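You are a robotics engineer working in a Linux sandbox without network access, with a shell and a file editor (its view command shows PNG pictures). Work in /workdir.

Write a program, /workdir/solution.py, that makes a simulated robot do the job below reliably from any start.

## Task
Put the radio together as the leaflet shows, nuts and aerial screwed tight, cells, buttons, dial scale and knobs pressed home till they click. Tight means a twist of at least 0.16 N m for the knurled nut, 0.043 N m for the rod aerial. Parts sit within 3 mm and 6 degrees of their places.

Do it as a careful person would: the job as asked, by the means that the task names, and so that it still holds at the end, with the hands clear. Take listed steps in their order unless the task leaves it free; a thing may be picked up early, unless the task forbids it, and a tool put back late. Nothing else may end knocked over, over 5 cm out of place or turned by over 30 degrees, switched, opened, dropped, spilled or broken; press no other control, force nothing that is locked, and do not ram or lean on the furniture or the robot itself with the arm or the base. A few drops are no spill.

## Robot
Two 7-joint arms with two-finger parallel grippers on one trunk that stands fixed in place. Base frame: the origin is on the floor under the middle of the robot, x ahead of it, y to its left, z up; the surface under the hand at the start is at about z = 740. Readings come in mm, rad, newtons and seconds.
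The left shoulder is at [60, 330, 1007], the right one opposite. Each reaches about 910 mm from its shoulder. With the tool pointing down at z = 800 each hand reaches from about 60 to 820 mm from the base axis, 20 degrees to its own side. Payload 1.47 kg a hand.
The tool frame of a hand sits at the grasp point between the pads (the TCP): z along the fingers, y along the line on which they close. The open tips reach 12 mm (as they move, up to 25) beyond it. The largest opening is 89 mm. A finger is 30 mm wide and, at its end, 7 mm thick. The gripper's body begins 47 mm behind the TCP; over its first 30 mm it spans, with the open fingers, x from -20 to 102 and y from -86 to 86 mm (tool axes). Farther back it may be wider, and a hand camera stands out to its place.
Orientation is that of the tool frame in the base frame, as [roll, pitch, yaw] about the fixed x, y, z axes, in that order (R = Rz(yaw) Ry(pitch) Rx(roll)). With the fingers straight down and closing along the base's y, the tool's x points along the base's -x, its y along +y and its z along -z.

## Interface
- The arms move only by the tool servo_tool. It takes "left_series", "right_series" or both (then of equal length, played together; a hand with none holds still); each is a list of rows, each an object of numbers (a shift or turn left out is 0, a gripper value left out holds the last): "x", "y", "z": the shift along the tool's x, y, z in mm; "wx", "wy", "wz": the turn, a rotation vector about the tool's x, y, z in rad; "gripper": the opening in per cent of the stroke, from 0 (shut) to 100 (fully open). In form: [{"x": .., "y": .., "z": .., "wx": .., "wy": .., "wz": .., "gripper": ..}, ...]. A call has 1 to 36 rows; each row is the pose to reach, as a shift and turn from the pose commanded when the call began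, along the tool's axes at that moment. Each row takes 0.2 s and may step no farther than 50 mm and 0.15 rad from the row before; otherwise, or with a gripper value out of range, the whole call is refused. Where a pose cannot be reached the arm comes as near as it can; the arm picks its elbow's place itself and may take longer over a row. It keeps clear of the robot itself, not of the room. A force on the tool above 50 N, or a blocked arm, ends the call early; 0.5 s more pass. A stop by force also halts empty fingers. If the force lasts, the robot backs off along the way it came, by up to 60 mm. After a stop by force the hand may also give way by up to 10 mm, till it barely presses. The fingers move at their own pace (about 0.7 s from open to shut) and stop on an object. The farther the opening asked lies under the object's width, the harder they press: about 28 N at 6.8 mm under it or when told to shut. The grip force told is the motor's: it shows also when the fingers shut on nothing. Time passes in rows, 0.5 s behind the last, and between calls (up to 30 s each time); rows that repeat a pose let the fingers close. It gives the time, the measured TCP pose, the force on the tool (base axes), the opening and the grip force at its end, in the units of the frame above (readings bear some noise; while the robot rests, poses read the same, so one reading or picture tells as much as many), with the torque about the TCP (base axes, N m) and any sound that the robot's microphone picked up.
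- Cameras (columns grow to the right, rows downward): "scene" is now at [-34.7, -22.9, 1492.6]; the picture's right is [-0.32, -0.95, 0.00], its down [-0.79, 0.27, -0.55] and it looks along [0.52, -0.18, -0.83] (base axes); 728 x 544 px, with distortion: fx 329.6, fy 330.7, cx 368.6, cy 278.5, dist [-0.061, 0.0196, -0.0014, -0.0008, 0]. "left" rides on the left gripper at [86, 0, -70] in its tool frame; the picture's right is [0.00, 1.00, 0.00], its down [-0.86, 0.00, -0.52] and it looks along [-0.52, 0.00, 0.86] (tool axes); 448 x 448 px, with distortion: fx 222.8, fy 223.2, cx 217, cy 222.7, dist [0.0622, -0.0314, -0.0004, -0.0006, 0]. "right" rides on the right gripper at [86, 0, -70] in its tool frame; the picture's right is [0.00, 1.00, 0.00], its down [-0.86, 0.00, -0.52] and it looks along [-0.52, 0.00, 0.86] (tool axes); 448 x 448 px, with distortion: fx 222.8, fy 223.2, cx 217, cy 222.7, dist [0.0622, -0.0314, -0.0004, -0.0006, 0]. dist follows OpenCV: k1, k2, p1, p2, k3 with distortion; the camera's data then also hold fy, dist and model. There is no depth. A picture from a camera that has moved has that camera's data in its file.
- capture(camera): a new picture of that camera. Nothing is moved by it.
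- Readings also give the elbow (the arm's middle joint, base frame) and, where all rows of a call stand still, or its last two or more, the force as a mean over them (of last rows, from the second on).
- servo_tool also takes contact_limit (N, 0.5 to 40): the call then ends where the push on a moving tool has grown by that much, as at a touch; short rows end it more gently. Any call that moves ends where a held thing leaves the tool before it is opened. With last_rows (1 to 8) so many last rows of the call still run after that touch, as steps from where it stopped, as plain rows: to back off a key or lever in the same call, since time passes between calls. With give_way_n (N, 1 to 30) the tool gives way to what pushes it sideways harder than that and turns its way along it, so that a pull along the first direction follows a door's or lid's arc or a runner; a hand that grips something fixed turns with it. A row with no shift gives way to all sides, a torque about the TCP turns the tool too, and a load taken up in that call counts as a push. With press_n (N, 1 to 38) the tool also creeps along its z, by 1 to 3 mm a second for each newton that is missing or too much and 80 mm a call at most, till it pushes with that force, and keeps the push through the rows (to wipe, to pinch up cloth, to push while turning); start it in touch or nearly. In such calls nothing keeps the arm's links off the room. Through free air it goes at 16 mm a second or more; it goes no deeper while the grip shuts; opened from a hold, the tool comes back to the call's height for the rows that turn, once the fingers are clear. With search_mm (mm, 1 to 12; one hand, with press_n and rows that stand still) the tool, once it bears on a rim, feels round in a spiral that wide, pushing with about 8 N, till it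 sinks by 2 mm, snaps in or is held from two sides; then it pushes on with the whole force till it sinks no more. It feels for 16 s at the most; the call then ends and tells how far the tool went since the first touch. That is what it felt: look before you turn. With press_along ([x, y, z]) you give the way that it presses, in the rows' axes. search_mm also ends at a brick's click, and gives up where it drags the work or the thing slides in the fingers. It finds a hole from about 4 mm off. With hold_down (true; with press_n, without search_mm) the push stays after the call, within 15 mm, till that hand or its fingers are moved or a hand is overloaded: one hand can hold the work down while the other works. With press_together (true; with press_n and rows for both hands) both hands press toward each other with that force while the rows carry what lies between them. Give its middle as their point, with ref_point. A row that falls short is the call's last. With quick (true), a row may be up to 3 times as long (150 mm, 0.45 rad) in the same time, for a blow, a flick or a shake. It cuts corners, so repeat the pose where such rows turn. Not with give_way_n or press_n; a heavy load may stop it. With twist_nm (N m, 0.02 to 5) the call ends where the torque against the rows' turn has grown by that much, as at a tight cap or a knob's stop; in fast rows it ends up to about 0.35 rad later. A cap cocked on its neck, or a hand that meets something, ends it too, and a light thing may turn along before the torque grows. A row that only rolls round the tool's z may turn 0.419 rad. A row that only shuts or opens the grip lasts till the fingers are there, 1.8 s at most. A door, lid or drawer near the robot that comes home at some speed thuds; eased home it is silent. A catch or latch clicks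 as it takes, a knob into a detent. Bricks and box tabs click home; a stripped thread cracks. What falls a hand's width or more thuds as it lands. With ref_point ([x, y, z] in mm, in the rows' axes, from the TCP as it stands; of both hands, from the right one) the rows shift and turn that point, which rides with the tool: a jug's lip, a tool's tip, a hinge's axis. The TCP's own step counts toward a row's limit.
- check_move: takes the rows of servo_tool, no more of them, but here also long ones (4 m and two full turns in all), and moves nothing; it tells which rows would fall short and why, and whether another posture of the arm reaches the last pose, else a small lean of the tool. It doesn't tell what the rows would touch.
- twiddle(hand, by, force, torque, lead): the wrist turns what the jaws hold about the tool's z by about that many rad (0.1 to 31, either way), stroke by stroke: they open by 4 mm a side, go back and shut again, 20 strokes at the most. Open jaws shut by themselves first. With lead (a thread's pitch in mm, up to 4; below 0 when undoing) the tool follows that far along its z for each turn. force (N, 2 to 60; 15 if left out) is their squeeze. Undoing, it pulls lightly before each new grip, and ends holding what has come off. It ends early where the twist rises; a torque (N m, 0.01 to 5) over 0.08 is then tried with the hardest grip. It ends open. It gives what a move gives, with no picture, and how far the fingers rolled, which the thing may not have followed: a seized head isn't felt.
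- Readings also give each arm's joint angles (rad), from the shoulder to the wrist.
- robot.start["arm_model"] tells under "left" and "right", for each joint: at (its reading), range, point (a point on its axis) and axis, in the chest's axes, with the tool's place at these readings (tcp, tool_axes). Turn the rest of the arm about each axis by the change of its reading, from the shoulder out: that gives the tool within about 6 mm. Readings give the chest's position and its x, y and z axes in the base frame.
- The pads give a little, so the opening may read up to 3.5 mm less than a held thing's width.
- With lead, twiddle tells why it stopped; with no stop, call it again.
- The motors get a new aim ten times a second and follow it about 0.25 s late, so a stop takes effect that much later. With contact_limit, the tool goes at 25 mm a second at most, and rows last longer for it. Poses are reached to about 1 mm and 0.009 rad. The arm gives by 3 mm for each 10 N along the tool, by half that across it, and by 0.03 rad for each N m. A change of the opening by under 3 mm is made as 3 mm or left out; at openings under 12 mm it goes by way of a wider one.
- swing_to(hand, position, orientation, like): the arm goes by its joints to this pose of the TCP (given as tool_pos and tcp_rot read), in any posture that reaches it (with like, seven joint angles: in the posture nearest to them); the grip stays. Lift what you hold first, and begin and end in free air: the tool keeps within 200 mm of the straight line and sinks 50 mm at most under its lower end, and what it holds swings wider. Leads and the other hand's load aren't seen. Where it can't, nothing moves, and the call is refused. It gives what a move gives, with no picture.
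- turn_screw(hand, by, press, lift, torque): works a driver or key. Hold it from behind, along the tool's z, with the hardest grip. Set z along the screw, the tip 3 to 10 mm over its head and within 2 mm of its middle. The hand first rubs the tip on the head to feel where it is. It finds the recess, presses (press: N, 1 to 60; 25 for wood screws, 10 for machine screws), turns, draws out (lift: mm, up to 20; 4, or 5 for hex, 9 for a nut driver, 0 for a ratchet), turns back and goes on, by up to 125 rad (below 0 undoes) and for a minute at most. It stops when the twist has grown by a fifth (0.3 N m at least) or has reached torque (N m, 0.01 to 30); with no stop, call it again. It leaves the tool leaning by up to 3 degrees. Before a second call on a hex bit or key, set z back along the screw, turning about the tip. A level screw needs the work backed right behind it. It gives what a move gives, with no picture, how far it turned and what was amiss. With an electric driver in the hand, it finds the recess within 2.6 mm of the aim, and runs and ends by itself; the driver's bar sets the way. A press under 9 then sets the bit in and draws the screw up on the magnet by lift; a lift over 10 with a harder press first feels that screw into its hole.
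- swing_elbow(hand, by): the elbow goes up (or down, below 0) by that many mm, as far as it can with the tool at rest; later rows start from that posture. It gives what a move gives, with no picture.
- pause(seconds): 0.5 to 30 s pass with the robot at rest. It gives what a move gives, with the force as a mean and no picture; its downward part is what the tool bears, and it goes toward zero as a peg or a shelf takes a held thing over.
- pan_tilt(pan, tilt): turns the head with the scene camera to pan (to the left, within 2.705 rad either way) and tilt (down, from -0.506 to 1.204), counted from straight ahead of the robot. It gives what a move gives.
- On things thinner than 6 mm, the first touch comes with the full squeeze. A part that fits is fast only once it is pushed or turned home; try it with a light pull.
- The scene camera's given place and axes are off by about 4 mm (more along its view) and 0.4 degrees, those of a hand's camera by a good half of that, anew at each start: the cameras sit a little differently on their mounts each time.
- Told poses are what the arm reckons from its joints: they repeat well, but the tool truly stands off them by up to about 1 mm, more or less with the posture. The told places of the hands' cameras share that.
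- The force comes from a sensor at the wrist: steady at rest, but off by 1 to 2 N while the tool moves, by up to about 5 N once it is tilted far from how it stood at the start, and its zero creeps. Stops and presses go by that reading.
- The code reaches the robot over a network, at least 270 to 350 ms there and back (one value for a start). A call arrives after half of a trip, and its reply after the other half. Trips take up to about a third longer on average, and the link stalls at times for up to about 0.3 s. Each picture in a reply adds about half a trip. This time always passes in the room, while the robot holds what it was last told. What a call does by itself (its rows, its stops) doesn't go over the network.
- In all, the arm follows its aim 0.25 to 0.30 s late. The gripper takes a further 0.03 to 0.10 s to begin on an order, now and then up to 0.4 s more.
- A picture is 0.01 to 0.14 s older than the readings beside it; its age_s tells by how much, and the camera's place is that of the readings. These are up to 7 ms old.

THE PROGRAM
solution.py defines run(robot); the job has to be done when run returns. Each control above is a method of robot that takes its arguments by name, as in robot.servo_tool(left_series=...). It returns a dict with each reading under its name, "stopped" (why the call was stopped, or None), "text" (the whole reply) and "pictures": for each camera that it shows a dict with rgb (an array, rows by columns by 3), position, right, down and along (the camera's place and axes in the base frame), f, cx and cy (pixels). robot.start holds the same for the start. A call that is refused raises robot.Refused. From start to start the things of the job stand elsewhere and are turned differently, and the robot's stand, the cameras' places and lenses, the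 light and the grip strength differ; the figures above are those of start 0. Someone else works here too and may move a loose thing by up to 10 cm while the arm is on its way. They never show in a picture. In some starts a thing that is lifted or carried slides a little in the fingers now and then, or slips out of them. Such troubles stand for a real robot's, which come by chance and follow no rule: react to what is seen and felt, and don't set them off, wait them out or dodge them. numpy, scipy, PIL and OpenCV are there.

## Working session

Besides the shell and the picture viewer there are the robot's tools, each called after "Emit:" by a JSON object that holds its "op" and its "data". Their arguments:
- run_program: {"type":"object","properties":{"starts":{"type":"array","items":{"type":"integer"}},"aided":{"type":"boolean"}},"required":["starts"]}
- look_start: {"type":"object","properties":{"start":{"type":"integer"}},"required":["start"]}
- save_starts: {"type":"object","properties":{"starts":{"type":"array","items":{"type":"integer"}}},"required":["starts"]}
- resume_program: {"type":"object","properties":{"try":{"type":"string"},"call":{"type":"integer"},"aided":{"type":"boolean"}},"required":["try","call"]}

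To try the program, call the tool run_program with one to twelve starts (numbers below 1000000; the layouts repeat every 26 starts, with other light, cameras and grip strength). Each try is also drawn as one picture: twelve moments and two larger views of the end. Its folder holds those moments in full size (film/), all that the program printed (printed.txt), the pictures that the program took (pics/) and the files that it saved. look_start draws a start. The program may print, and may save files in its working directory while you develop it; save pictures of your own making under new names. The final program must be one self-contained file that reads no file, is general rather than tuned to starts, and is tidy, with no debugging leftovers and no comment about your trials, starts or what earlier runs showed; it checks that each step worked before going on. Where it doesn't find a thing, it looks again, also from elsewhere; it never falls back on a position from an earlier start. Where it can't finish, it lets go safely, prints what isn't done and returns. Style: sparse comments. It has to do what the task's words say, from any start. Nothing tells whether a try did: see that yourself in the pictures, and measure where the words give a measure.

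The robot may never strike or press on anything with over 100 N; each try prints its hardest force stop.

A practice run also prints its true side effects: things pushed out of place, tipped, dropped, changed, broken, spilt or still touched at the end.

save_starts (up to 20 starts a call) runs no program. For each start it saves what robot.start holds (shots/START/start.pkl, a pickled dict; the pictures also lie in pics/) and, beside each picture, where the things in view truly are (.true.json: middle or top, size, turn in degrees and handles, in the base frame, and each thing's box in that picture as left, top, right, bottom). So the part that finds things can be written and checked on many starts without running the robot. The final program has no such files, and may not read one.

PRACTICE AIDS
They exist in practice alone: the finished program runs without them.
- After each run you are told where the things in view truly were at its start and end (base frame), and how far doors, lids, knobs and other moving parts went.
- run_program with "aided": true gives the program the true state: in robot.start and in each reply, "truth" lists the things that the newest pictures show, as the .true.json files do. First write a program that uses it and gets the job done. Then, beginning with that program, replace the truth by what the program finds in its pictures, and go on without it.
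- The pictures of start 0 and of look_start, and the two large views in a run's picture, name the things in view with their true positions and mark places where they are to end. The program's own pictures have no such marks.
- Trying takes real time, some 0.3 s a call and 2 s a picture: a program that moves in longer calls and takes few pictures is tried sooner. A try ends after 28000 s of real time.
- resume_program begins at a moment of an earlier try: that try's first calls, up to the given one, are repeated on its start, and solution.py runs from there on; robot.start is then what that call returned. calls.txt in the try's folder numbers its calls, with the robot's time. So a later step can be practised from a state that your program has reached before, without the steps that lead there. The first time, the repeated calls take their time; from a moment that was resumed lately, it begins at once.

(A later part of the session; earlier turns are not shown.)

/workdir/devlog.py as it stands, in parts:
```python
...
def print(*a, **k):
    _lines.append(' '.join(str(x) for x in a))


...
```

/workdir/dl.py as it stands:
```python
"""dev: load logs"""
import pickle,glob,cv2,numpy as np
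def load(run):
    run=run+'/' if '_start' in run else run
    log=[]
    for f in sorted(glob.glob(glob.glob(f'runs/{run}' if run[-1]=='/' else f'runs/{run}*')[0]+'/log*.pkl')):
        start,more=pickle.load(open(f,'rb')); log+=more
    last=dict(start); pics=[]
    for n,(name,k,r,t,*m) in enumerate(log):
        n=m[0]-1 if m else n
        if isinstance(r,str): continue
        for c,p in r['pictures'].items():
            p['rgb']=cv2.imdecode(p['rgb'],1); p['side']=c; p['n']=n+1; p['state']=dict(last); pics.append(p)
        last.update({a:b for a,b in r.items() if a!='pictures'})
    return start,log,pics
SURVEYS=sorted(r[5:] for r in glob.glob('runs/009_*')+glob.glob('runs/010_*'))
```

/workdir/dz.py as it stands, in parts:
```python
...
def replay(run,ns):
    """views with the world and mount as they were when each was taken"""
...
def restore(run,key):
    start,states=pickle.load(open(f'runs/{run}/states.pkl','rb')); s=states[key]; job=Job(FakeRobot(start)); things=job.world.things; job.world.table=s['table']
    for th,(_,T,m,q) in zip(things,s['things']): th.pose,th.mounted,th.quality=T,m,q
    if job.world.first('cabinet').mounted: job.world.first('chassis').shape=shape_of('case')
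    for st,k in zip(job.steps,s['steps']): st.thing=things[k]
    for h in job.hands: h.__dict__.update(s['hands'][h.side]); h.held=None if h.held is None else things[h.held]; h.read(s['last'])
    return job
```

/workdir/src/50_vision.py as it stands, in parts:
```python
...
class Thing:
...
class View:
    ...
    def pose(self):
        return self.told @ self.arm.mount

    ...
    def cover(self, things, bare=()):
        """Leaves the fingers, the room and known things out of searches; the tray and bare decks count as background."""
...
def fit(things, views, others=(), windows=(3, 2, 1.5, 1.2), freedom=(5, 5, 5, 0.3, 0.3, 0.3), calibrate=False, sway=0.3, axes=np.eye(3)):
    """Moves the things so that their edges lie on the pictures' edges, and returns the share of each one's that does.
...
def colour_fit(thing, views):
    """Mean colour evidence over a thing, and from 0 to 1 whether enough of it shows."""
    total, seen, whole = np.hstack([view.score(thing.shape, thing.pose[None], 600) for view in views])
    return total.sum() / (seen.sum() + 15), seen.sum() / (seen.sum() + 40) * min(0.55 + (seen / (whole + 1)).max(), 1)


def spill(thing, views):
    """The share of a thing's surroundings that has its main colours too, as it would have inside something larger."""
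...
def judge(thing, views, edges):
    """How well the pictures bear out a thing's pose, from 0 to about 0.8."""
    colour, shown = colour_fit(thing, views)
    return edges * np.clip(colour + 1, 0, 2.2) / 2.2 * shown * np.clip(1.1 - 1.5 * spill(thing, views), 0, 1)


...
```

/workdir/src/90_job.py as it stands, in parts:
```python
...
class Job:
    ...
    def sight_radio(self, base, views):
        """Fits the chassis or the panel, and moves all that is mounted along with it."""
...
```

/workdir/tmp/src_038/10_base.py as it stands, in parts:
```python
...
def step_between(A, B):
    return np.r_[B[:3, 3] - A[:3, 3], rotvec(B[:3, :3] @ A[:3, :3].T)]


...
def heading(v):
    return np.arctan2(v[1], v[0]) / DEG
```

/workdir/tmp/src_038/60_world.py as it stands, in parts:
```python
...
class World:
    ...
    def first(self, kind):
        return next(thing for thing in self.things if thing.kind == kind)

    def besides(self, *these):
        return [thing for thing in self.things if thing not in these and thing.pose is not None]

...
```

View /workdir/tmp/a.png

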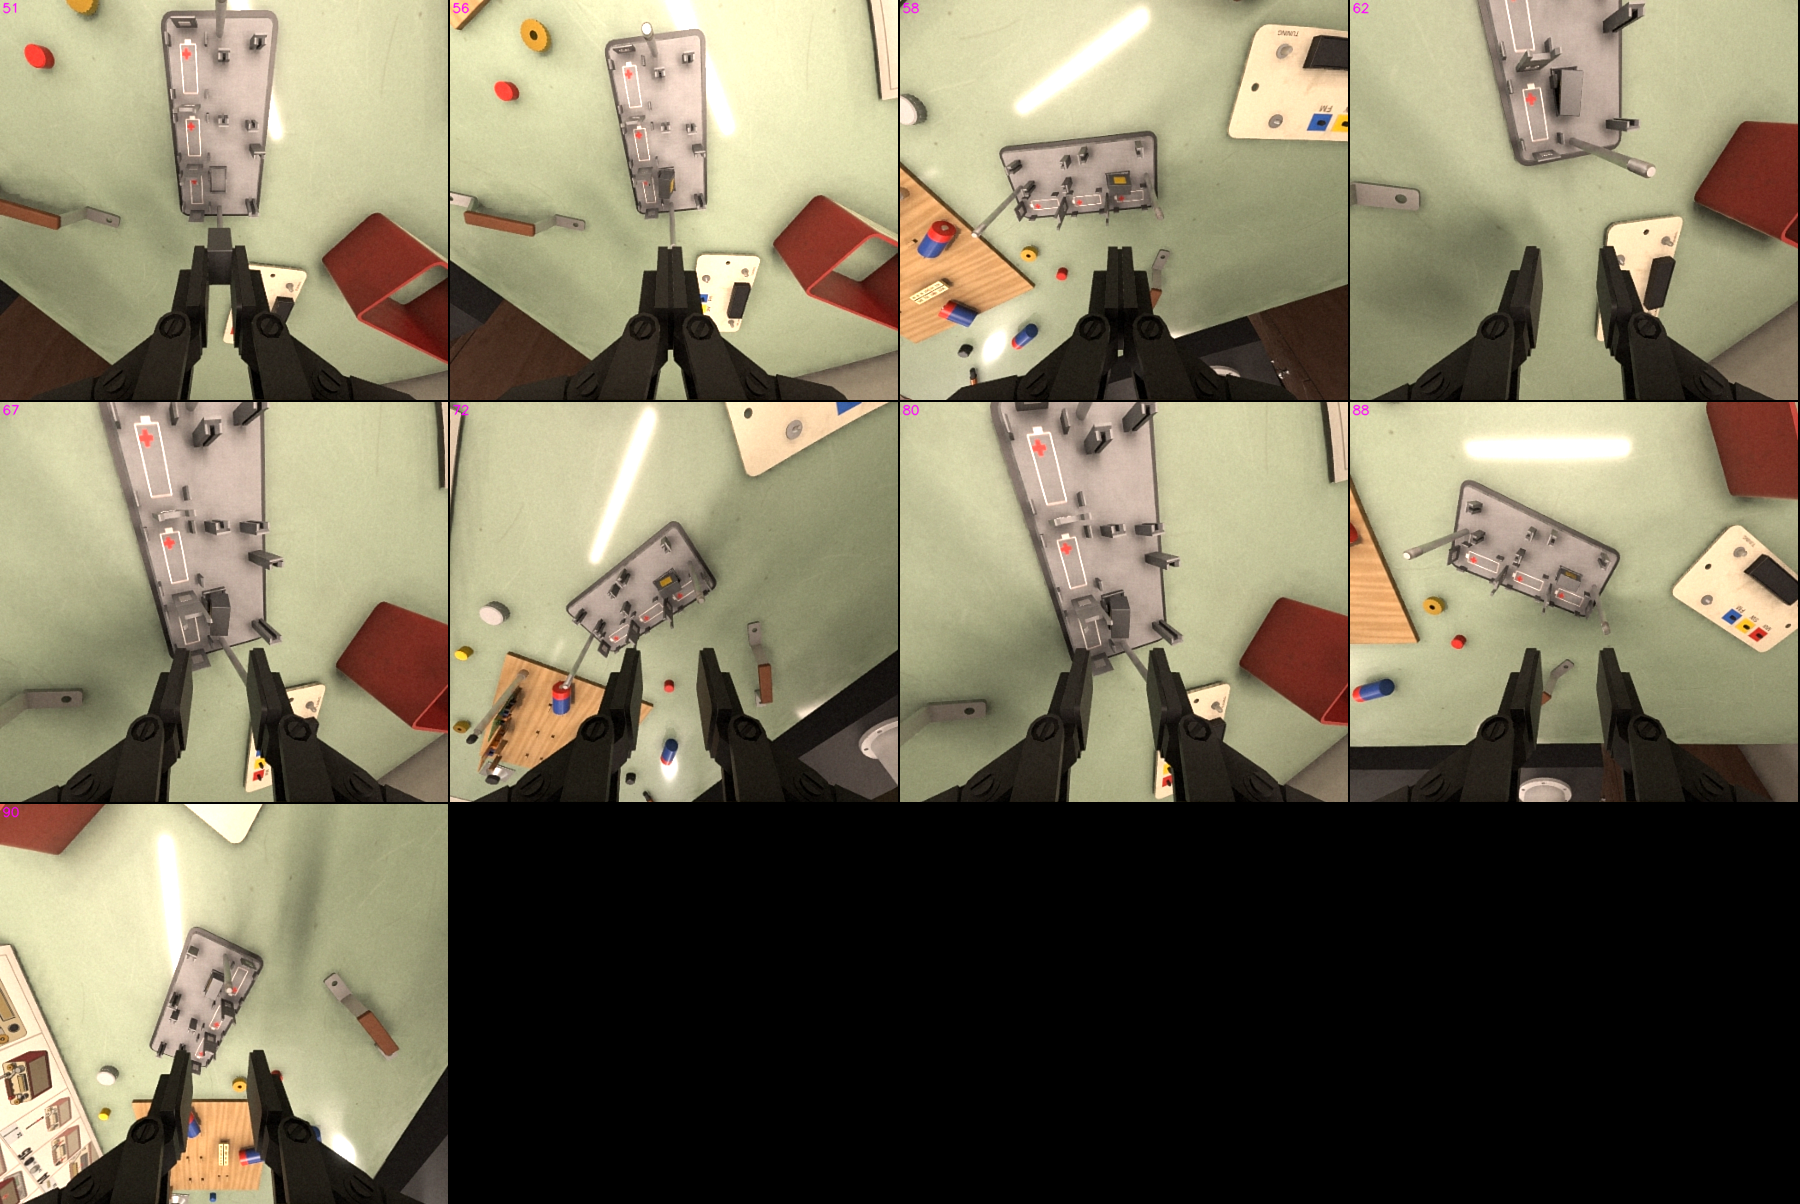

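```bash
cd /workdir && cat src/60_world.py
```

```text
# ---------------------------------------------------------------- what lies where

LARGE = ['tray', 'leaflet', 'cabinet', 'panel', 'chassis', 'handle']
SMALL = ['cell', 'cell', 'cell', 'rod', 'speaker', 'amplifier', 'tuner', 'dial scale', 'nut', 'nut',
         'red button', 'blue button', 'yellow button', 'tuning knob', 'volume knob', 'transformer', 'aerial']
GOOD = 0.35


def around(point, radius):
    return lambda points: np.linalg.norm((points - point)[..., :2], axis=-1) < radius


def levelled(T, height=TABLE):
    return pose((*T[:2, 3], height)) @ turn(Z, heading(T[:3, 0]))


def unspun(thing):
    """A round part's pose, spun about its axis so that its y axis is level."""
    R = thing.pose[:3, :3]
    if thing.kind in ROLLERS or thing.kind in ROUND:
        axis = R[:, 0 if thing.kind in ROLLERS else 2]
        y = unit(np.cross(Z, axis) + 1e-6 * R[:, 1])
        R = np.c_[axis, y, np.cross(axis, y)] if thing.kind in ROLLERS else np.c_[np.cross(y, axis), y, axis]
    return pose(thing.pose[:3, 3], rot(rotvec(R)))


def right_way(thing, views, others, before):
    """The thing as found, or its look-alike the other way round or up where the pictures speak for that."""
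    kind = thing.kind
    if kind == 'dial scale':
        up = thing if thing.pose[2, 2] > 0 else settle(Thing(kind, upside_down(thing)), views, others, 0.05 * (thing.pose[2, 2] > -0.9999) + 1e-3)
        if blank_side(up.pose, views):
            thing.pose = upside_down(thing) if up is thing else thing.pose
        else:
            thing.pose = max((up.pose @ S for S in spins(Z, 2)), key=lambda T: redness(kind, T, views))
    elif kind in TWO_WAY:
        flipped = settle(Thing(kind, thing.pose @ turn(Z, 180), thing.shape), views, others, 0.03 * (abs(thing.pose[2, :3]).max() < 0.9999))
        if kind in TELLS and abs(facing(thing, views)) > 0.03:
            return thing if facing(thing, views) > 0 else flipped
        return max((thing, flipped), key=lambda find: find.quality if before is None else find.pose[:3, 0] @ before[:3, 0])
    elif kind in BOARDS and not racked(thing):
        thing.pose = board_way(thing, views, before)
    elif kind in CAPS and bore_down(thing, views) < 0:
        thing.pose = upside_down(thing)
    elif kind == 'nut':
        flipped = settle(Thing(kind, upside_down(thing)), views, others, 0.1 * (abs(thing.pose[2, :3]).max() < 0.9999))
        return max((thing, flipped), key=lambda find: find.quality * sum(len(view.visible_edges(find.shape, find.pose, others)) for view in views))
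    return thing


class World:
    def __init__(self):
        self.things, self.doubt, self.failures = [Thing(kind) for kind in LARGE + SMALL], 0, []
        self.table = np.array([600, -290])  # its middle, roughly, till it is measured

    def first(self, kind):
        return next(thing for thing in self.things if thing.kind == kind)

    def besides(self, *these):
        return [thing for thing in self.things if thing not in these and thing.pose is not None]

    def radio(self):
        return [thing for thing in self.besides() if thing.mounted]

    def from_edge(self, points):
        """How far inside the table's outline points are."""
        return (TABLE_SIZE / 2 - np.abs(points[..., :2] - self.table)).min(-1)

    def measure_table(self, views):
        """Places the table's outline where it takes in the most of the table's colour and the least else."""
        points = np.concatenate([view.table_points(np.argwhere(view.fingers == 0)[::2, ::-1])[:, :2] for view in views])
        votes = np.concatenate([view.on_table[view.fingers == 0][::2] > 4.6 for view in views]) - 0.35
        xs, ys = np.arange(-100, 1400, 6), np.arange(-1400, 1000, 6)
        total, count = (np.histogram2d(*points.T, (xs, ys), weights=weights)[0] for weights in (votes, None))
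        merit = cv2.blur(total / np.maximum(count, 1), (TABLE_SIZE[::-1] // 6).tolist(), borderType=cv2.BORDER_CONSTANT)
        i, j = np.unravel_index(merit.argmax(), merit.shape)
        self.table = np.array([xs[i], ys[j]])

    def move_radio(self, base, T):
        change = T @ inv(base.pose)
        for thing in self.radio():
            thing.pose = change @ thing.pose

    def close_up(self):
        """From here on the chassis stands for itself with the cabinet on, and what is inside is out of sight."""
        for thing in self.besides(self.first('chassis')):
            thing.pose = None if thing.mounted else thing.pose
        self.first('chassis').shape = shape_of('case')

    def decks(self, kind):
        """The things on which a part of this kind may lie, each with the height of its top."""
        return [(thing, thing.pose[2, 3] + DECKS[thing.kind]) for thing in self.besides()
                if thing.kind in DECKS and thing.kind != kind and kind not in FLAT]

    def levels(self, kind):
        """The heights at which a part may rest: on the table, on a deck or on what stands on the chassis."""
        return [TABLE, *(top for _, top in self.decks(kind))] * 4 + [TABLE + height for height in (24, 37, 51, 64, 80, 92, 110) if self.radio()]

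    def ground(self, points, kind, below=np.inf):
        height = np.full(np.shape(points)[:-1], TABLE)
        for deck, top in self.decks(kind):
            if top < below:
                height = np.maximum(height, top * (np.abs(apply(inv(deck.pose), points)[..., :2]) < deck.shape.high[:2]).all(-1))
        return height

    def laid_flat(self, thing):
        """The nearest pose in which one of the thing's axes is plumb and it lies on the ground if it nearly does."""
        T = unspun(thing)
        axis = T[:3, np.abs(T[2, :3]).argmax()]
        flat = Thing(thing.kind, pose(thing.middle, align(axis, Z * np.sign(axis[2])) @ T[:3, :3]) @ pose(-thing.shape.middle))
        height = lowest(flat) - self.ground(thing.middle, thing.kind, thing.middle[2])
        return shifted(flat.pose, -Z * height * (height < 4))

    def find(self, thing, views, inside=lambda points: True, least=GOOD / 2, enough=GOOD + 0.1):
        """Searches the free pixels for a thing, and moves it to the best find if that is good enough."""
        best, others, tray = Thing(thing.kind), self.besides(thing), self.first('tray')
        home = tray.pose @ HOMES[thing.kind] if tray.pose is not None and thing.kind in HOMES else None
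        hints = [T for T in (thing.pose, home, thing.seat) if T is not None and inside(T[:3, 3])]
        for count, keep, lean in ((1500, 6, 0), (4000, 10, 0.5), (4000, 10, 0.15)):
            if best.quality < enough:
                found = search(thing.kind, views, self, inside, others, () if lean else hints, count, keep, lean * (thing.kind not in FLAT))
                found = [find for find in found if find.quality > best.quality + lean / 10 and (thing.kind not in BOARDS or find.pose[2, 2] > -0.7)]
                best = found[0] if found else best
        if best.pose is None:
            return False
        if thing.kind in BOARDS:
            best = right_way(best, views, others, thing.pose)
        if thing.kind not in FLAT and not racked(best):
            flat = settle(Thing(thing.kind, self.laid_flat(best)), views, others)
            if flat.quality > best.quality - (0.1 if gap(flat.pose, unspun(best))[1] < (20 if thing.kind in CAPS else 6) else 0.03):
                flat.pose, best = self.laid_flat(flat), flat
        best = right_way(best, views, others, thing.pose)
        if best.quality >= least:
            thing.pose, thing.quality = shifted(unspun(best), Z * max(0, TABLE - lowest(best))), best.quality
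        return best.quality >= least

    def discover(self, things, views):
        """Finds things in turn; what is known and each good find are kept out of the searches."""
        known = self.besides(*things)
        for thing in things:
            for view in views:
                view.cover(known)
            thing.pose, thing.quality = None, 0
            if self.find(thing, views) and (thing.quality > GOOD or thing.kind in LARGE):
                known.append(thing)

    def room(self, points, thing):
        """How far points, seen from above, lie from the table's edge and from all but one thing."""
        flat = points * (1, 1, 0)
        gaps = [other.shape.distance(apply(inv(other.pose), flat + Z * (lowest(other) + 3))) for other in self.besides(thing)]
        return np.min([self.from_edge(points), *gaps], axis=0)

    def distances(self, points, things):
        """How far each point is from the table, the walls and things."""
        walls = (self.table - points[:, :2]) * (1, -1) + TABLE_SIZE / 2
        return np.min([points[:, 2] - TABLE, *walls.T, *(thing.shape.distance(apply(inv(thing.pose), points)) for thing in things)], axis=0)

    def clearance(self, points, things, limit=30.0):
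        """How far points stay from the table, the walls and things, up to the limit."""
        low, high = points.min(0), points.max(0)
        least = min(limit, *self.distances(np.array([low, high]), []))
        for thing in things:
            shape, middle = thing.shape, thing.middle
            if np.linalg.norm(middle - np.clip(middle, low, high)) < shape.radius + least:
                local = apply(inv(thing.pose), points)
                local = local[(np.abs(local - shape.middle) < shape.high - shape.middle + max(least, 0)).all(1)]
                if len(local):
                    least = min(least, shape.distance(local[::len(local) // 4000 + 1]).min())
        return least
```

```bash
cd /workdir && cat src/50_vision.py; cat g3.py
```

```text
# ---------------------------------------------------------------- seeing

RANDOM = np.random.default_rng(0)
OPPONENTS = np.float32([[0.4, 1, 0], [0.45, -1, -1], [0.15, 0, 1]])


class Thing:
    def __init__(self, kind, T=None, shape=None):
        self.kind, self.shape, self.pose = kind, shape or shape_of(kind), T
        self.mounted, self.quality, self.seat = False, 0.0, None

    @property
    def middle(self):
        return apply(self.pose, self.shape.middle)


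def lowest(thing):
    return apply(thing.pose, thing.shape.corners)[:, 2].min()


def racked(thing):
    return thing.kind in BOARDS and thing.pose[2, 2] > 0.95


def upside_down(thing):
    return thing.pose @ pose(2 * thing.shape.middle[2] * Z) @ turn(X, 180)


def likelihood(colours, material):
    """Density of log colours under a material, which shade darkens and highlights wash out."""
    mean, spread = np.array(COLOURS[material][:3], np.float32), np.array(COLOURS[material][3:], np.float32)
    hue = mean[1:] - NEUTRAL
    along = unit(hue) if np.linalg.norm(hue) > 0.1 else np.array([1, 0])
    axes = np.array([[1, 0, 0], [0, *along], [0, -along[1], along[0]]]).T / spread
    distance = np.square((colours - mean) @ axes.astype(np.float32)) @ np.ones(3, np.float32)
    return (1 + distance / 8) ** -5.5 / (15 * spread.prod())


class View:
    """A hand camera's picture, with its edges, its colours and the pixels that are spoken for."""

    def __init__(self, arm, picture):
        self.arm, self.rgb, self.opening = arm, picture['rgb'], round(max(arm.width, 0))
        self.told = pose(picture['position'], rot(rotvec(np.transpose([picture[k] for k in ('right', 'down', 'along')]))))
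        arm.eyes.append(apply(inv(arm.tool), picture['position']))
        self.tool = self.told @ inv(pose(np.mean(arm.eyes, 0), MOUNT[:3, :3]))
        self.focal, self.centre = np.float32([picture['f'], picture['fy']]), np.float32([picture['cx'], picture['cy']])
        self.lens = [float(k) for k in picture['dist'][:4]]
        smooth = cv2.GaussianBlur(self.rgb.astype(np.float32), (0, 0), 0.6)
        root = np.sqrt(smooth / 255 + 0.02)
        self.gx, self.gy = cv2.Scharr(root, -1, 1, 0) / 32, cv2.Scharr(root, -1, 0, 1) / 32
        self.fingers = self.silhouette(fingers(self.opening).solids, self.tool, 7)
        self.fingers[381:] = 1
        self.colours = np.log((smooth / self.table_colour(smooth) + 0.06) / 1.06) @ OPPONENTS
        self.blank = (smooth.max(2) > 240) | (np.abs(self.colours - (-1.1, 0, 0)) < (0.35, 0.06, 0.06)).all(2)  # glare or deep shade
        self.on_table = 0.3 * likelihood(self.colours, 'table') + 0.12
        self.decks, self.behind, self.maps = [], self.on_table, {}
        self.cover([])

    @property
    def pose(self):
        return self.told @ self.arm.mount

    def table_colour(self, image):
        """The table's colour here: the cast is the camera's own, the exposure changes from picture to picture."""
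        colours = np.log(image[:256:4, ::4].reshape(-1, 3) + 1) @ OPPONENTS
        if self.arm.cast is None:
            purple = colours[:, 1] + 0.5 * colours[:, 2]
            self.arm.cast = np.median(colours[purple < np.percentile(purple, 20) + 0.1], axis=0)
        green = colours[(np.abs(colours - self.arm.cast) < (0.6, 0.05, 0.05)).all(1)]
        brightness = np.percentile(green[:, 0], 60) if len(green) > 200 else self.arm.cast[0]
        return np.exp(np.float32([brightness, *self.arm.cast[1:]]) @ np.linalg.inv(OPPONENTS))

    def pixels(self, local):
        x, y = (local[..., k] / np.maximum(local[..., 2], 5) for k in (0, 1))
        k1, k2, p1, p2 = self.lens
        r2 = np.minimum(x * x + y * y, 2.2)
        scale = 1 + r2 * (k1 + k2 * r2) + 2 * (p1 * y + p2 * x)
        return np.stack([x * scale + p2 * r2, y * scale + p1 * r2], -1) * self.focal + self.centre

    def project(self, points):
        return self.pixels(apply(inv(self.pose), points))

    def rays(self, pixels):
        flat = (pixels - self.centre) / self.focal
        for _ in range(3):
            flat = flat + (pixels - self.pixels(np.c_[flat, np.ones(len(flat))] * 100)) / self.focal
        return np.c_[flat, np.ones(len(flat))] @ self.pose[:3, :3].T

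    def table_points(self, pixels):
        rays, eye = self.rays(pixels), self.pose[:3, 3]
        return eye + rays * (TABLE - eye[2]) / np.minimum(rays[:, 2:], -0.01)

    def draw(self, image, solids, T):
        to_camera = inv(self.pose) @ T
        for points, _ in solids:
            local = apply(to_camera, points)
            if local[:, 2].max() > 20:
                cv2.fillConvexPoly(image, cv2.convexHull(np.round(self.pixels(local)).astype(np.int32)), 1)

    def silhouette(self, solids, T, blur):
        mask = np.zeros(self.rgb.shape[:2], np.uint8)
        self.draw(mask, solids, T)
        return cv2.dilate(mask, np.ones((blur, blur)))

    def cover(self, things, bare=()):
        """Leaves the fingers, the room and known things out of searches; the tray and bare decks count as background."""
        height, width = self.fingers.shape
        room = self.arm.world.from_edge(self.table_points(np.mgrid[2:height:4, 2:width:4].reshape(2, -1).T[:, ::-1])) < 16
        mask = np.zeros_like(self.fingers)
        for thing in things:
            if thing not in bare and self.shows(thing.middle, thing.shape.radius):
                self.draw(mask, COVERS.get(thing.kind, thing.shape.solids), thing.pose)
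        self.taken = self.fingers | cv2.resize(room.reshape(height // 4, -1).astype(np.uint8), (width, height)) | cv2.dilate(mask, np.ones((5, 5)))
        decks = [thing for thing in things if thing.kind == 'tray' or thing in bare]
        if decks != self.decks:
            self.decks, self.behind, self.maps = decks, self.on_table + self.on_decks(decks), {}

    def on_decks(self, decks):
        """For each pixel, the density of its colour if it shows the topmost deck there."""
        density = 0
        for deck in sorted(decks, key=lowest):
            solids = GROUNDS.get(deck.kind, deck.shape.solids)
            density = density * cv2.dilate(1 - self.silhouette(solids, deck.pose, 1), np.ones((7, 7)))
            for material in COLOURS.keys() & {material for _, material in solids}:
                mask = self.silhouette([solid for solid in solids if solid[1] == material], deck.pose, 11)
                density = density + mask * likelihood(self.colours, material) * (0.33 if material == 'wood' else 0.7)
        return density

    def shows(self, point, radius=0):
        x, y, z = apply(inv(self.pose), point)
        return max(abs(x), abs(y)) < z + 1.4 * radius

    def evidence(self, material):
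        """For each pixel, how much more it looks like the material than like what things lie on."""
        if material not in self.maps:
            ratio = np.log((likelihood(self.colours, material) + 0.03) / self.behind)
            self.maps = dict([*self.maps.items()][-7:] + [(material, np.clip(ratio, 2 * self.blank - 2, 2).astype(np.float32))])
        return self.maps[material]

    def blobs(self, material, radius):
        """The free pixels of a material, without areas of it that are far too large for a part of that radius."""
        mask = (self.evidence(material) > 0.7) & (self.taken == 0)
        size = int(4.5 * radius * self.focal[0] / (self.pose[2, 3] - TABLE))
        return np.argwhere(mask & (cv2.blur(mask.astype(np.float32), (size, size)) < 0.3 + radius / 200))[:, ::-1]

    def lookup(self, image, pixels):
        """Values at pixels, and which of those are free; 0 elsewhere."""
        size = np.array(self.taken.shape[::-1])
        index = np.clip(pixels + 0.5, 0, size - 1).astype(np.int32)
        column, row = index[..., 0], index[..., 1]
        free = (column > 0) & (row > 0) & (column < size[0] - 1) & (self.taken[row, column] == 0)
        return image[row, column] * free, free

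    def score(self, shape, poses, samples):
        """For each pose of a shape: the colour evidence summed over it, its free pixels and all its pixels."""
        to_camera = (inv(self.pose) @ poses).astype(np.float32)
        R, p = to_camera[:, :3, :3].transpose(0, 2, 1), to_camera[:, None, :3, 3]
        local, normal = shape.face[:samples].astype(np.float32) @ R + p, shape.normal[:samples].astype(np.float32) @ R
        area = np.maximum(-np.einsum('ijk,ijk->ij', local, normal), 0) / np.maximum(local[..., 2], 20) ** 3
        area *= self.focal.prod() * shape.area / area.shape[1] * WEIGHTS[shape.material[:samples]]
        pixels, total, seen = self.pixels(local), 0, 0
        for k in np.unique(shape.material[:samples]):
            if MATERIALS[k] in COLOURS:
                chosen = shape.material[:samples] == k
                values, free = self.lookup(self.evidence(MATERIALS[k]), pixels[:, chosen])
                total, seen = total + (values * area[:, chosen]).sum(1), seen + (free * area[:, chosen]).sum(1)
        return np.array([total, seen, area.sum(1)])

    def visible_edges(self, shape, T, others):
        """Indices of the edge samples that nothing hides."""
        eye = self.pose[:3, 3]
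        index = shape.edges_seen(apply(inv(T), eye))
        pixels = self.project(apply(T, shape.edge[index]))
        index = index[(pixels > 3).all(1) & (pixels < (self.rgb.shape[1] - 4, 384)).all(1)]
        sight = apply(T, shape.middle) - eye
        for other, U in [(fingers(self.opening), self.tool)] + [(thing.shape, thing.pose) for thing in others]:
            offset = apply(U, other.middle) - eye
            aside = offset - sight * np.clip(offset @ sight / (sight @ sight), 0, 1)
            if len(index) and np.linalg.norm(aside) < other.radius + shape.radius:
                index = index[~other.hides(apply(inv(U) @ T, shape.edge[index]), apply(inv(U), eye))]
        return index

    def match(self, camera, points, along, window):
        """Normals of projected edge samples, how far along them the picture's edges lie, their strength and length."""
        local = apply(inv(camera), points)
        at = self.pixels(local)
        tangent = (self.pixels(local + 0.01 * along @ camera[:3, :3]) - at) * 100
        normal, steps = unit(tangent)[:, ::-1] * (1, -1), np.arange(-window - 0.5, window + 0.6, 0.5)
        line = (at[:, None] + steps[:, None] * normal[:, None]).astype(np.float32)
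        gx, gy = (cv2.remap(g, line, None, cv2.INTER_CUBIC) for g in (self.gx, self.gy))
        nx, ny = normal.T[:, :, None, None].astype(np.float32)
        across, lengthwise = np.linalg.norm(gx * nx + gy * ny, axis=2), np.linalg.norm(gx * ny - gy * nx, axis=2)
        inner = across[:, 1:-1]
        peaks = (inner >= across[:, :-2]) & (inner > across[:, 2:]) & (inner > 1.5 * lengthwise[:, 1:-1])
        merit = peaks * np.sqrt(inner) * np.exp(-1.1 * (steps[1:-1] / window) ** 2)
        best = merit.argmax(1) + 1
        a, b, c = (across[np.arange(len(best)), best + k] for k in (-1, 0, 1))
        offset = steps[best] + 0.25 * (a - c) / np.minimum(a - 2 * b + c, -1e-9)
        pull = np.c_[normal * self.focal, -(normal * (at - self.centre)).sum(1)] / local[:, 2:] @ camera[:3, :3].T
        return pull, offset, (merit.max(1) > 0) * b * b / (b * b + 0.018 ** 2), np.minimum(np.linalg.norm(tangent, axis=1), 4)


def fit(things, views, others=(), windows=(3, 2, 1.5, 1.2), freedom=(5, 5, 5, 0.3, 0.3, 0.3), calibrate=False, sway=0.3, axes=np.eye(3)):
    """Moves the things so that their edges lie on the pictures' edges, and returns the share of each one's that does.

    The cameras may sway a little from their told places; with calibrate, their common mount is corrected too."""
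    arm, first = views[0].arm, 6 * len(things) + 6
    spread = np.r_[np.tile(freedom, len(things)), np.repeat((4, 0.006) if calibrate else (1e-4, 1e-7), 3),
                   np.tile(np.repeat((sway, sway / 300), 3), len(views))]
    total, edges = np.zeros(len(spread)), {}
    for count, window in enumerate(windows):
        H, g, rows = np.diag(spread ** -2.0), -total / spread ** 2, []
        for (t, thing), (v, view) in itertools.product(enumerate(things), enumerate(views)):
            shape, T = thing.shape, thing.pose
            if count % 2 == 0:
                hiding = [other for other in (*things, *others) if other is not thing]
                edges[t, v] = view.visible_edges(shape, T, hiding) if view.shows(thing.middle, shape.radius) else []
            index = edges[t, v]
            if len(index):
                camera, points = nudged(view.pose, total[first + 6 * v:][:6]), apply(T, shape.edge[index])
                pull, offset, strength, length = view.match(camera, points, shape.along[index] @ T[:3, :3].T * shape.edge_length[index, None], window)
                swing, R = np.cross(points - camera[:3, 3], pull), camera[:3, :3]
                J = np.c_[pull @ axes, np.cross(points - thing.middle, pull) @ axes, -pull @ R, -swing @ R, -pull, -swing]
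                rows.append((t, np.r_[6 * t:6 * t + 6, first - 6:first, first + 6 * v:first + 6 * v + 6], J, offset, strength * length, length))
        step = np.zeros(len(spread))
        for _ in range(4):
            A, b = H.copy(), g.copy()
            for _, columns, J, offset, weight, _ in rows:
                weighted = J.T * (weight / (1 + ((offset - J @ step[columns]) / (0.3 * window)) ** 2))
                A[np.ix_(columns, columns)] += weighted @ J
                b[columns] += weighted @ offset
            step = np.linalg.solve(A, b)
        total += step
        for t, thing in enumerate(things):
            thing.pose = nudged(thing.pose @ pose(thing.shape.middle), (step[6 * t:6 * t + 6].reshape(2, 3) @ axes.T).ravel()) @ pose(-thing.shape.middle)
        arm.mount = arm.mount @ nudged(np.eye(4), step[first - 6:first])
    found, whole = np.zeros(len(things)), np.full(len(things), 10.0)
    for t, columns, J, offset, weight, length in rows:
        found[t] += weight @ np.exp(-0.5 * ((offset - J @ step[columns]) / 0.6) ** 2)
        whole[t] += length.sum()
    return found / whole


def scatter(poses, shape, spread):
    """Random variations of poses, turned about the shape's middle."""
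    steps = RANDOM.normal(size=(len(poses), 6)) * spread
    varied = poses.copy()
    varied[:, :3, :3] = rot(steps[:, 3:]) @ poses[:, :3, :3]
    varied[:, :3, 3] += steps[:, :3] + (poses[:, :3, :3] - varied[:, :3, :3]) @ shape.middle
    return varied


def climb(shape, poses, views, spread, rounds=7, crowd=40, samples=200):
    """Moves each pose to where the pictures' colours suit the shape best."""
    for k in range(rounds):
        tried = scatter(np.repeat(poses, crowd, 0), shape, np.asarray(spread) * 0.72 ** k)
        tried[::crowd] = poses
        merit = sum(view.score(shape, tried, samples)[0] for view in views).reshape(-1, crowd)
        best = tried.reshape(-1, crowd, 4, 4)[np.arange(len(poses))[:, None], np.argsort(-merit, axis=1)[:, :4]]
        poses = best.mean(1)
        poses[:, :3, :3] = rot(rotvec(poses[:, :3, :3]))
        poses[:, :3, 3] += (best[..., :3, :3].mean(1) - poses[:, :3, :3]) @ shape.middle
    return poses


def colour_fit(thing, views):
    """Mean colour evidence over a thing, and from 0 to 1 whether enough of it shows."""
    total, seen, whole = np.hstack([view.score(thing.shape, thing.pose[None], 600) for view in views])
    return total.sum() / (seen.sum() + 15), seen.sum() / (seen.sum() + 40) * min(0.55 + (seen / (whole + 1)).max(), 1)


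def spill(thing, views):
    """The share of a thing's surroundings that has its main colours too, as it would have inside something larger."""
    alike, whole = 0, 10
    materials = [MATERIALS[k] for k in np.flatnonzero(np.bincount(thing.shape.material) > 0.2 * len(thing.shape.material))]
    for view in views:
        if view.shows(thing.middle, thing.shape.radius):
            mask = view.silhouette(thing.shape.solids, thing.pose, 5)
            ring = (cv2.dilate(mask, np.ones((7, 7))) > mask) & (view.taken == 0)
            alike += np.any([view.evidence(m)[ring] > 1 for m in materials if m in COLOURS], axis=0).sum()
            whole += ring.sum()
    return alike / whole


def judge(thing, views, edges):
    """How well the pictures bear out a thing's pose, from 0 to about 0.8."""
    colour, shown = colour_fit(thing, views)
    return edges * np.clip(colour + 1, 0, 2.2) / 2.2 * shown * np.clip(1.1 - 1.5 * spill(thing, views), 0, 1)


def redness(kind, T, views):
    """Above 0 where the pictures show a part's red patch where this pose has it, below 0 where they show that it isn't there."""
    points, normal, limit = TELLS[kind]
    points, votes = apply(T, points), 0
    for view in views:
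        squareness = unit(view.pose[:3, 3] - points.mean(0)) @ T[:3, :3] @ normal
        if squareness > 0.18 and view.shows(points.mean(0), 50):
            red, free = view.lookup(view.colours[..., 1], view.project(points))
            votes += min(2 * squareness, 1) * np.mean(free * np.clip(red - limit, -0.3, 0.3))
    return votes


def facing(thing, views):
    """Above 0 where the pictures show a two-way part the right way round, below 0 where they show it reversed."""
    return redness(thing.kind, thing.pose, views) - redness(thing.kind, thing.pose @ turn(Z, 180), views)


def blank_side(T, views):
    """Whether the pictures are sharp enough for the line along the dial scale's face, and do not show it."""
    points, contrasts = apply(T, [[(x, y, 3.5) for y in np.arange(-3.5, 3.6, 0.5)] for x in range(-24, 25, 3)]), []
    for view in views:
        sight = view.pose[:3, 3] - T[:3, 3]
        brightness, free = view.lookup(view.colours[..., 0], view.project(points))
        if sight @ T[:3, 2] / (sight @ sight) > 1 / 330 and free.all(1).sum() > 4:
            profile = brightness[free.all(1)].mean(0)
            contrasts.append((np.minimum(profile[:-8], profile[8:]) - profile[4:-4]).max())
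    return max(contrasts, default=1) < 0.05


def board_way(thing, views, before):
    """The one of a bare board's four look-alike poses that has the components where they are seen, or else the one it had."""
    ends = np.eye(4), pose(Z * thing.shape.high[2]) @ turn(Y, 180)

    def votes(T):
        facing_views = [view for view in views if unit(view.pose[:3, 3] - thing.middle) @ T[:3, 1] < -0.3 and view.shows(thing.middle)]
        return sum(view.lookup(view.evidence(colour), view.project(apply(T, box(x - 1.5, x + 1.5, -10, -8, z - 1.5, z + 1.5))))[0].mean() - 0.3
                   for view in facing_views for x, z, colour in COMPONENTS[thing.kind]) - (0 if before is None else gap(T, before)[1] / 400)

    return max((thing.pose @ end @ S for end in ends for S in spins(Z, 2)), key=votes)


def bore_down(thing, views):
    """Above 0 where the pictures show a bore in a cap's foot or none in its top, below 0 where it is the other way round."""
    votes = 0
    for view, (sign, z) in itertools.product(views, ((1, 0), (-1, thing.shape.high[2]))):
        squareness = -sign * unit(view.pose[:3, 3] - apply(thing.pose, Z * z)) @ thing.pose[:3, 2]
        if squareness > 0.35 and view.shows(thing.middle):
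            core, rim = (view.lookup(view.colours[..., 0], view.project(apply(thing.pose, lathe((r, z)))))[0] for r in (1, 5.5))
            votes += sign * squareness * np.clip(np.percentile(rim, 30) - core.mean() - 0.15, -0.15, 0.15)
    return votes


def settle(thing, views, others, tilt=0.0):
    """Fits and judges a thing that may lean by about so much, or lies flat on the ground."""
    freedom = (5, 5, 4, tilt, tilt, 0.2) if tilt else (5, 5, 0.1 if thing.shape.radius > 80 else 1, 1e-3, 1e-3, 0.2)
    if racked(thing):
        freedom = (5, 5, 0.1, 0.03, 1e-3, 0.2)
    windows = (10, 8, 6, 5, 4, 3, 2, 1.2) if thing.shape.radius > 150 else (6, 5, 4, 3, 2, 1.2) if thing.shape.radius > 35 else (4, 3, 2, 1.2)
    thing.quality = judge(thing, views, fit([thing], views, others, windows, freedom, axes=levelled(thing.pose)[:3, :3])[0])
    return thing


def resting_poses(kind, material, views, world, inside, count, lean):
    """Random poses that put the part on the ground under pixels of a material: upright, or with a lean lying any way."""
    shape = shape_of(kind)
    faces = shape.face[shape.material == MATERIALS.index(material)]
    pixels = [view.blobs(material, shape.radius) for view in views]
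    pixels = [p[RANDOM.integers(len(p), size=min(10 * len(p), 9000))] if len(p) else p for p in pixels]
    rays = np.concatenate([view.rays(p) for view, p in zip(views, pixels)])
    eyes = np.concatenate([np.tile(view.pose[:3, 3], (len(p), 1)) for view, p in zip(views, pixels)])
    n = len(rays)
    if not n:
        return np.zeros((0, 4, 4))
    rests = np.array([align(up, Z) for up in (UPS[kind][0], *UPS[kind])] if lean else [np.eye(3)])
    leaning = RANDOM.normal(size=(n, 3)) * (lean, lean, 0) * (RANDOM.random((n, 1)) < 0.5)
    headings = RANDOM.uniform(*(HEADINGS.get(kind, (-180, 180)) if not lean else (-180, 180)), (n, 1))
    R = rot(leaning) @ rot(headings * DEG * Z) @ rests[RANDOM.integers(len(rests), size=n)]
    spot = np.einsum('nij,nj->ni', R, faces[RANDOM.integers(len(faces), size=n)])
    height = spot[:, 2] - (R[:, 2] @ shape.corners[::len(shape.corners) // 150 + 1].T).min(1)
    level = RANDOM.choice(world.levels(kind), n)
    at = eyes + rays * ((height + level - eyes[:, 2]) / np.minimum(rays[:, 2], -0.05))[:, None]
    agreed = sum(view.lookup(view.evidence(material), view.project(at))[0] for view in views)
    poses = np.tile(np.eye(4), (n, 1, 1))
    poses[:, :3, :3], poses[:, :3, 3] = R, at - spot
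    ground = world.ground(at - spot + R @ shape.middle, kind)
    borne = (level > ground - 4) & ((level < ground + 4) | (ground > ALOFT))
    return RANDOM.permutation(poses[inside(at - spot) & (agreed > 0.7) & borne])[:count]


def search(kind, views, world, inside, others, hints=(), count=1500, keep=6, lean=0.0):
    """Candidates for a part with their qualities, best first."""
    shape = shape_of(kind)
    materials = [material for k, (_, material) in enumerate(SOLIDS[kind]) if k == 0 or material == 'label']
    poses = np.concatenate([resting_poses(kind, material, views, world, inside, count, lean) for material in materials])
    size, upright = shape.radius, not lean and (shape.radius > 95 or kind in BOARDS)
    chosen = list(hints)
    if len(poses):
        merit = sum(view.score(shape, poses, 60)[0] for view in views)
        middles = poses[:, :3, :3] @ shape.middle + poses[:, :3, 3]
        while len(chosen) < keep + len(hints) and merit.max() > 0:
            best = merit.argmax()
            chosen.append(poses[best])
            near = np.linalg.norm(middles - middles[best], axis=1) < size
            merit[near] *= 0.6
            merit[near & (np.einsum('nij,ij->n', poses[:, :3, :3], poses[best, :3, :3]) > 2.7)] = 0
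    showing = [view for view in views if any(view.shows(T[:3, 3], size) for T in chosen)]
    if not showing:
        return []
    tilt = 0 if upright else lean / 2
    poses = climb(shape, np.array(chosen), showing, (size / 6, size / 6, 8 * tilt, tilt, tilt, 0.25), *((11, 30, 500) if upright else (7, 40, 200)))
    found = []

    def weigh(T, tilt):
        thing = Thing(kind, T)
        if colour_fit(thing, views)[0] > -0.5 and not any(np.abs(apply(T, shape.corners) - apply(U.pose, shape.corners)).max() < 1.5 for U in found):
            settle(thing, views, others, tilt)
            sunk = world.ground(apply(thing.pose, shape.corners), kind, thing.middle[2]) - apply(thing.pose, shape.corners)[:, 2]
            top = world.ground(thing.middle, kind)
            thing.quality *= np.clip(1.1 - sunk.max() / 20, 0, 1) * (thing.middle[2] > top - 5 if top > ALOFT else sunk.max() > -22)
            found.append(thing)
            found.sort(key=lambda find: -find.quality)

    for T in [*hints, *poses]:
        weigh(T, 0 if upright else tilt + 0.05)
    for _ in range(6 if lean and found else 0):
        weigh(scatter(found[0].pose[None], shape, np.repeat((1 + size / 50, 0.07), 3))[0], 0.3)
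    return found


from dz import *
run='038_start70'
job=restore(run,'0r1'); w,arms,vs=replay(run,(55,59,62,65)); w.table=job.world.table; job.world=w; th=w.first('transformer')
for sel in ([0],[1],[2],[3],[1,2],[0,3],[0,1,3]):
    th.pose=pose((590,-280,751)); print(sel); job.locate(th,[vs[k] for k in sel],150,np.array([565,-286,757.5]))
```

```bash
cd /workdir && cat > g4.py <<'E'
from dz import *
run='040_start63'
job=restore(run,'0r2'); ns=(88,90,92)
start,log,pics=dl.load(run); print([p['n'] for p in pics][14:40])
ns=[p['n'] for p in pics if 88<=p['n']<=94]
w,arms,vs=replay(run,ns); w.table=job.world.table; job.world=w; th=w.first('transformer'); ch=w.first('chassis'); ch.quality=0.64
print(ch.pose[:3,3],heading(ch.pose[:3,0]))
st=job.steps[0]
def test():
  for sel in ([0],[1],[2],[0,1],[0,1,2]):
    V=[vs[k] for k in sel]
    for bare in ([],[ch]):
        for v in V: v.cover(w.besides(th),bare)
        s=Thing('transformer',ch.pose@st.seat); e=fit([s],V,w.besides(th),(4,3,2,1.2),(5,5,4,.05,.05,.2))[0]
        print(sel,len(bare),'edges %.2f'%e,'colour',np.round(colour_fit(s,V),2),'spill %.2f'%spill(s,V),'judge %.2f'%judge(s,V,e),step_between(st.seat,inv(ch.pose)@s.pose))
test()
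job.sight_radio(ch,vs); print(ch.pose[:3,3],heading(ch.pose[:3,0]))
test()
E
python3 g4.py
```

```text
[33, 37, 42, 44, 51, 56, 58, 62, 67, 70, 72, 75, 80, 88, 90, 92, 94, 96, 98, 100, 102, 104, 106, 108, 111, 113]
[ 607.21 -350.67  739.91] 65.94235636282733
[0] 0 edges 0.39 colour [0. 0.] spill 0.00 judge 0.00 [ 0.38  2.61 -0.87  0.17  0.04 -0.03]
[0] 1 edges 0.39 colour [-1.08  0.91] spill 0.07 judge 0.00 [ 0.38  2.61 -0.87  0.17  0.04 -0.03]
[1] 0 edges 0.63 colour [0. 0.] spill 0.00 judge 0.00 [ 1.59 -1.86 -1.85  0.04  0.01  0.02]
[1] 1 edges 0.63 colour [-1.09  0.91] spill 0.03 judge 0.00 [ 1.59 -1.86 -1.85  0.04  0.01  0.02]
[2] 0 edges 0.39 colour [0. 0.] spill 0.00 judge 0.00 [ 0.53 -0.29  0.79 -0.03  0.02 -0.02]
[2] 1 edges 0.39 colour [-0.73  0.92] spill 0.00 judge 0.04 [ 0.53 -0.29  0.79 -0.03  0.02 -0.02]
[0, 1] 0 edges 0.53 colour [0. 0.] spill 0.00 judge 0.00 [-0.19 -1.1   0.59  0.08  0.06  0.02]
[0, 1] 1 edges 0.53 colour [-0.68  0.96] spill 0.02 judge 0.07 [-0.19 -1.1   0.59  0.08  0.06  0.02]
[0, 1, 2] 0 edges 0.50 colour [0. 0.] spill 0.00 judge 0.00 [-0.09 -0.78  0.72  0.1   0.05 -0.  ]
[0, 1, 2] 1 edges 0.50 colour [-0.74  0.97] spill 0.02 judge 0.06 [-0.09 -0.78  0.72  0.1   0.05 -0.  ]
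  radio 0.61 [ 3.41 -0.42  0.12 -1.27]
[ 610.62 -351.09  740.04] 65.8697414586466
[0] 0 edges 0.46 colour [0. 0.] spill 0.00 judge 0.00 [ 2.06 -0.4   3.15  0.01 -0.05 -0.02]
[0] 1 edges 0.46 colour [0.02 0.94] spill 0.01 judge 0.20 [ 2.06 -0.4   3.15  0.01 -0.05 -0.02]
[1] 0 edges 0.52 colour [0. 0.] spill 0.00 judge 0.00 [ 0.11 -1.5   0.41 -0.06  0.   -0.03]
[1] 1 edges 0.52 colour [-0.92  0.93] spill 0.01 judge 0.02 [ 0.11 -1.5   0.41 -0.06  0.   -0.03]
[2] 0 edges 0.63 colour [0. 0.] spill 0.00 judge 0.00 [-0.08 -1.9   1.1  -0.09  0.01  0.05]
[2] 1 edges 0.63 colour [-1.17  0.91] spill 0.04 judge 0.00 [-0.08 -1.9   1.1  -0.09  0.01  0.05]
[0, 1] 0 edges 0.49 colour [0. 0.] spill 0.00 judge 0.00 [ 1.03 -1.03  0.09 -0.04 -0.02 -0.02]
[0, 1] 1 edges 0.49 colour [-0.39  0.96] spill 0.01 judge 0.13 [ 1.03 -1.03  0.09 -0.04 -0.02 -0.02]
[0, 1, 2] 0 edges 0.55 colour [0. 0.] spill 0.00 judge 0.00 [ 0.73 -2.42  0.79 -0.11 -0.02  0.02]
[0, 1, 2] 1 edges 0.55 colour [-0.67  0.98] spill 0.02 judge 0.08 [ 0.73 -2.42  0.79 -0.11 -0.02  0.02]
```

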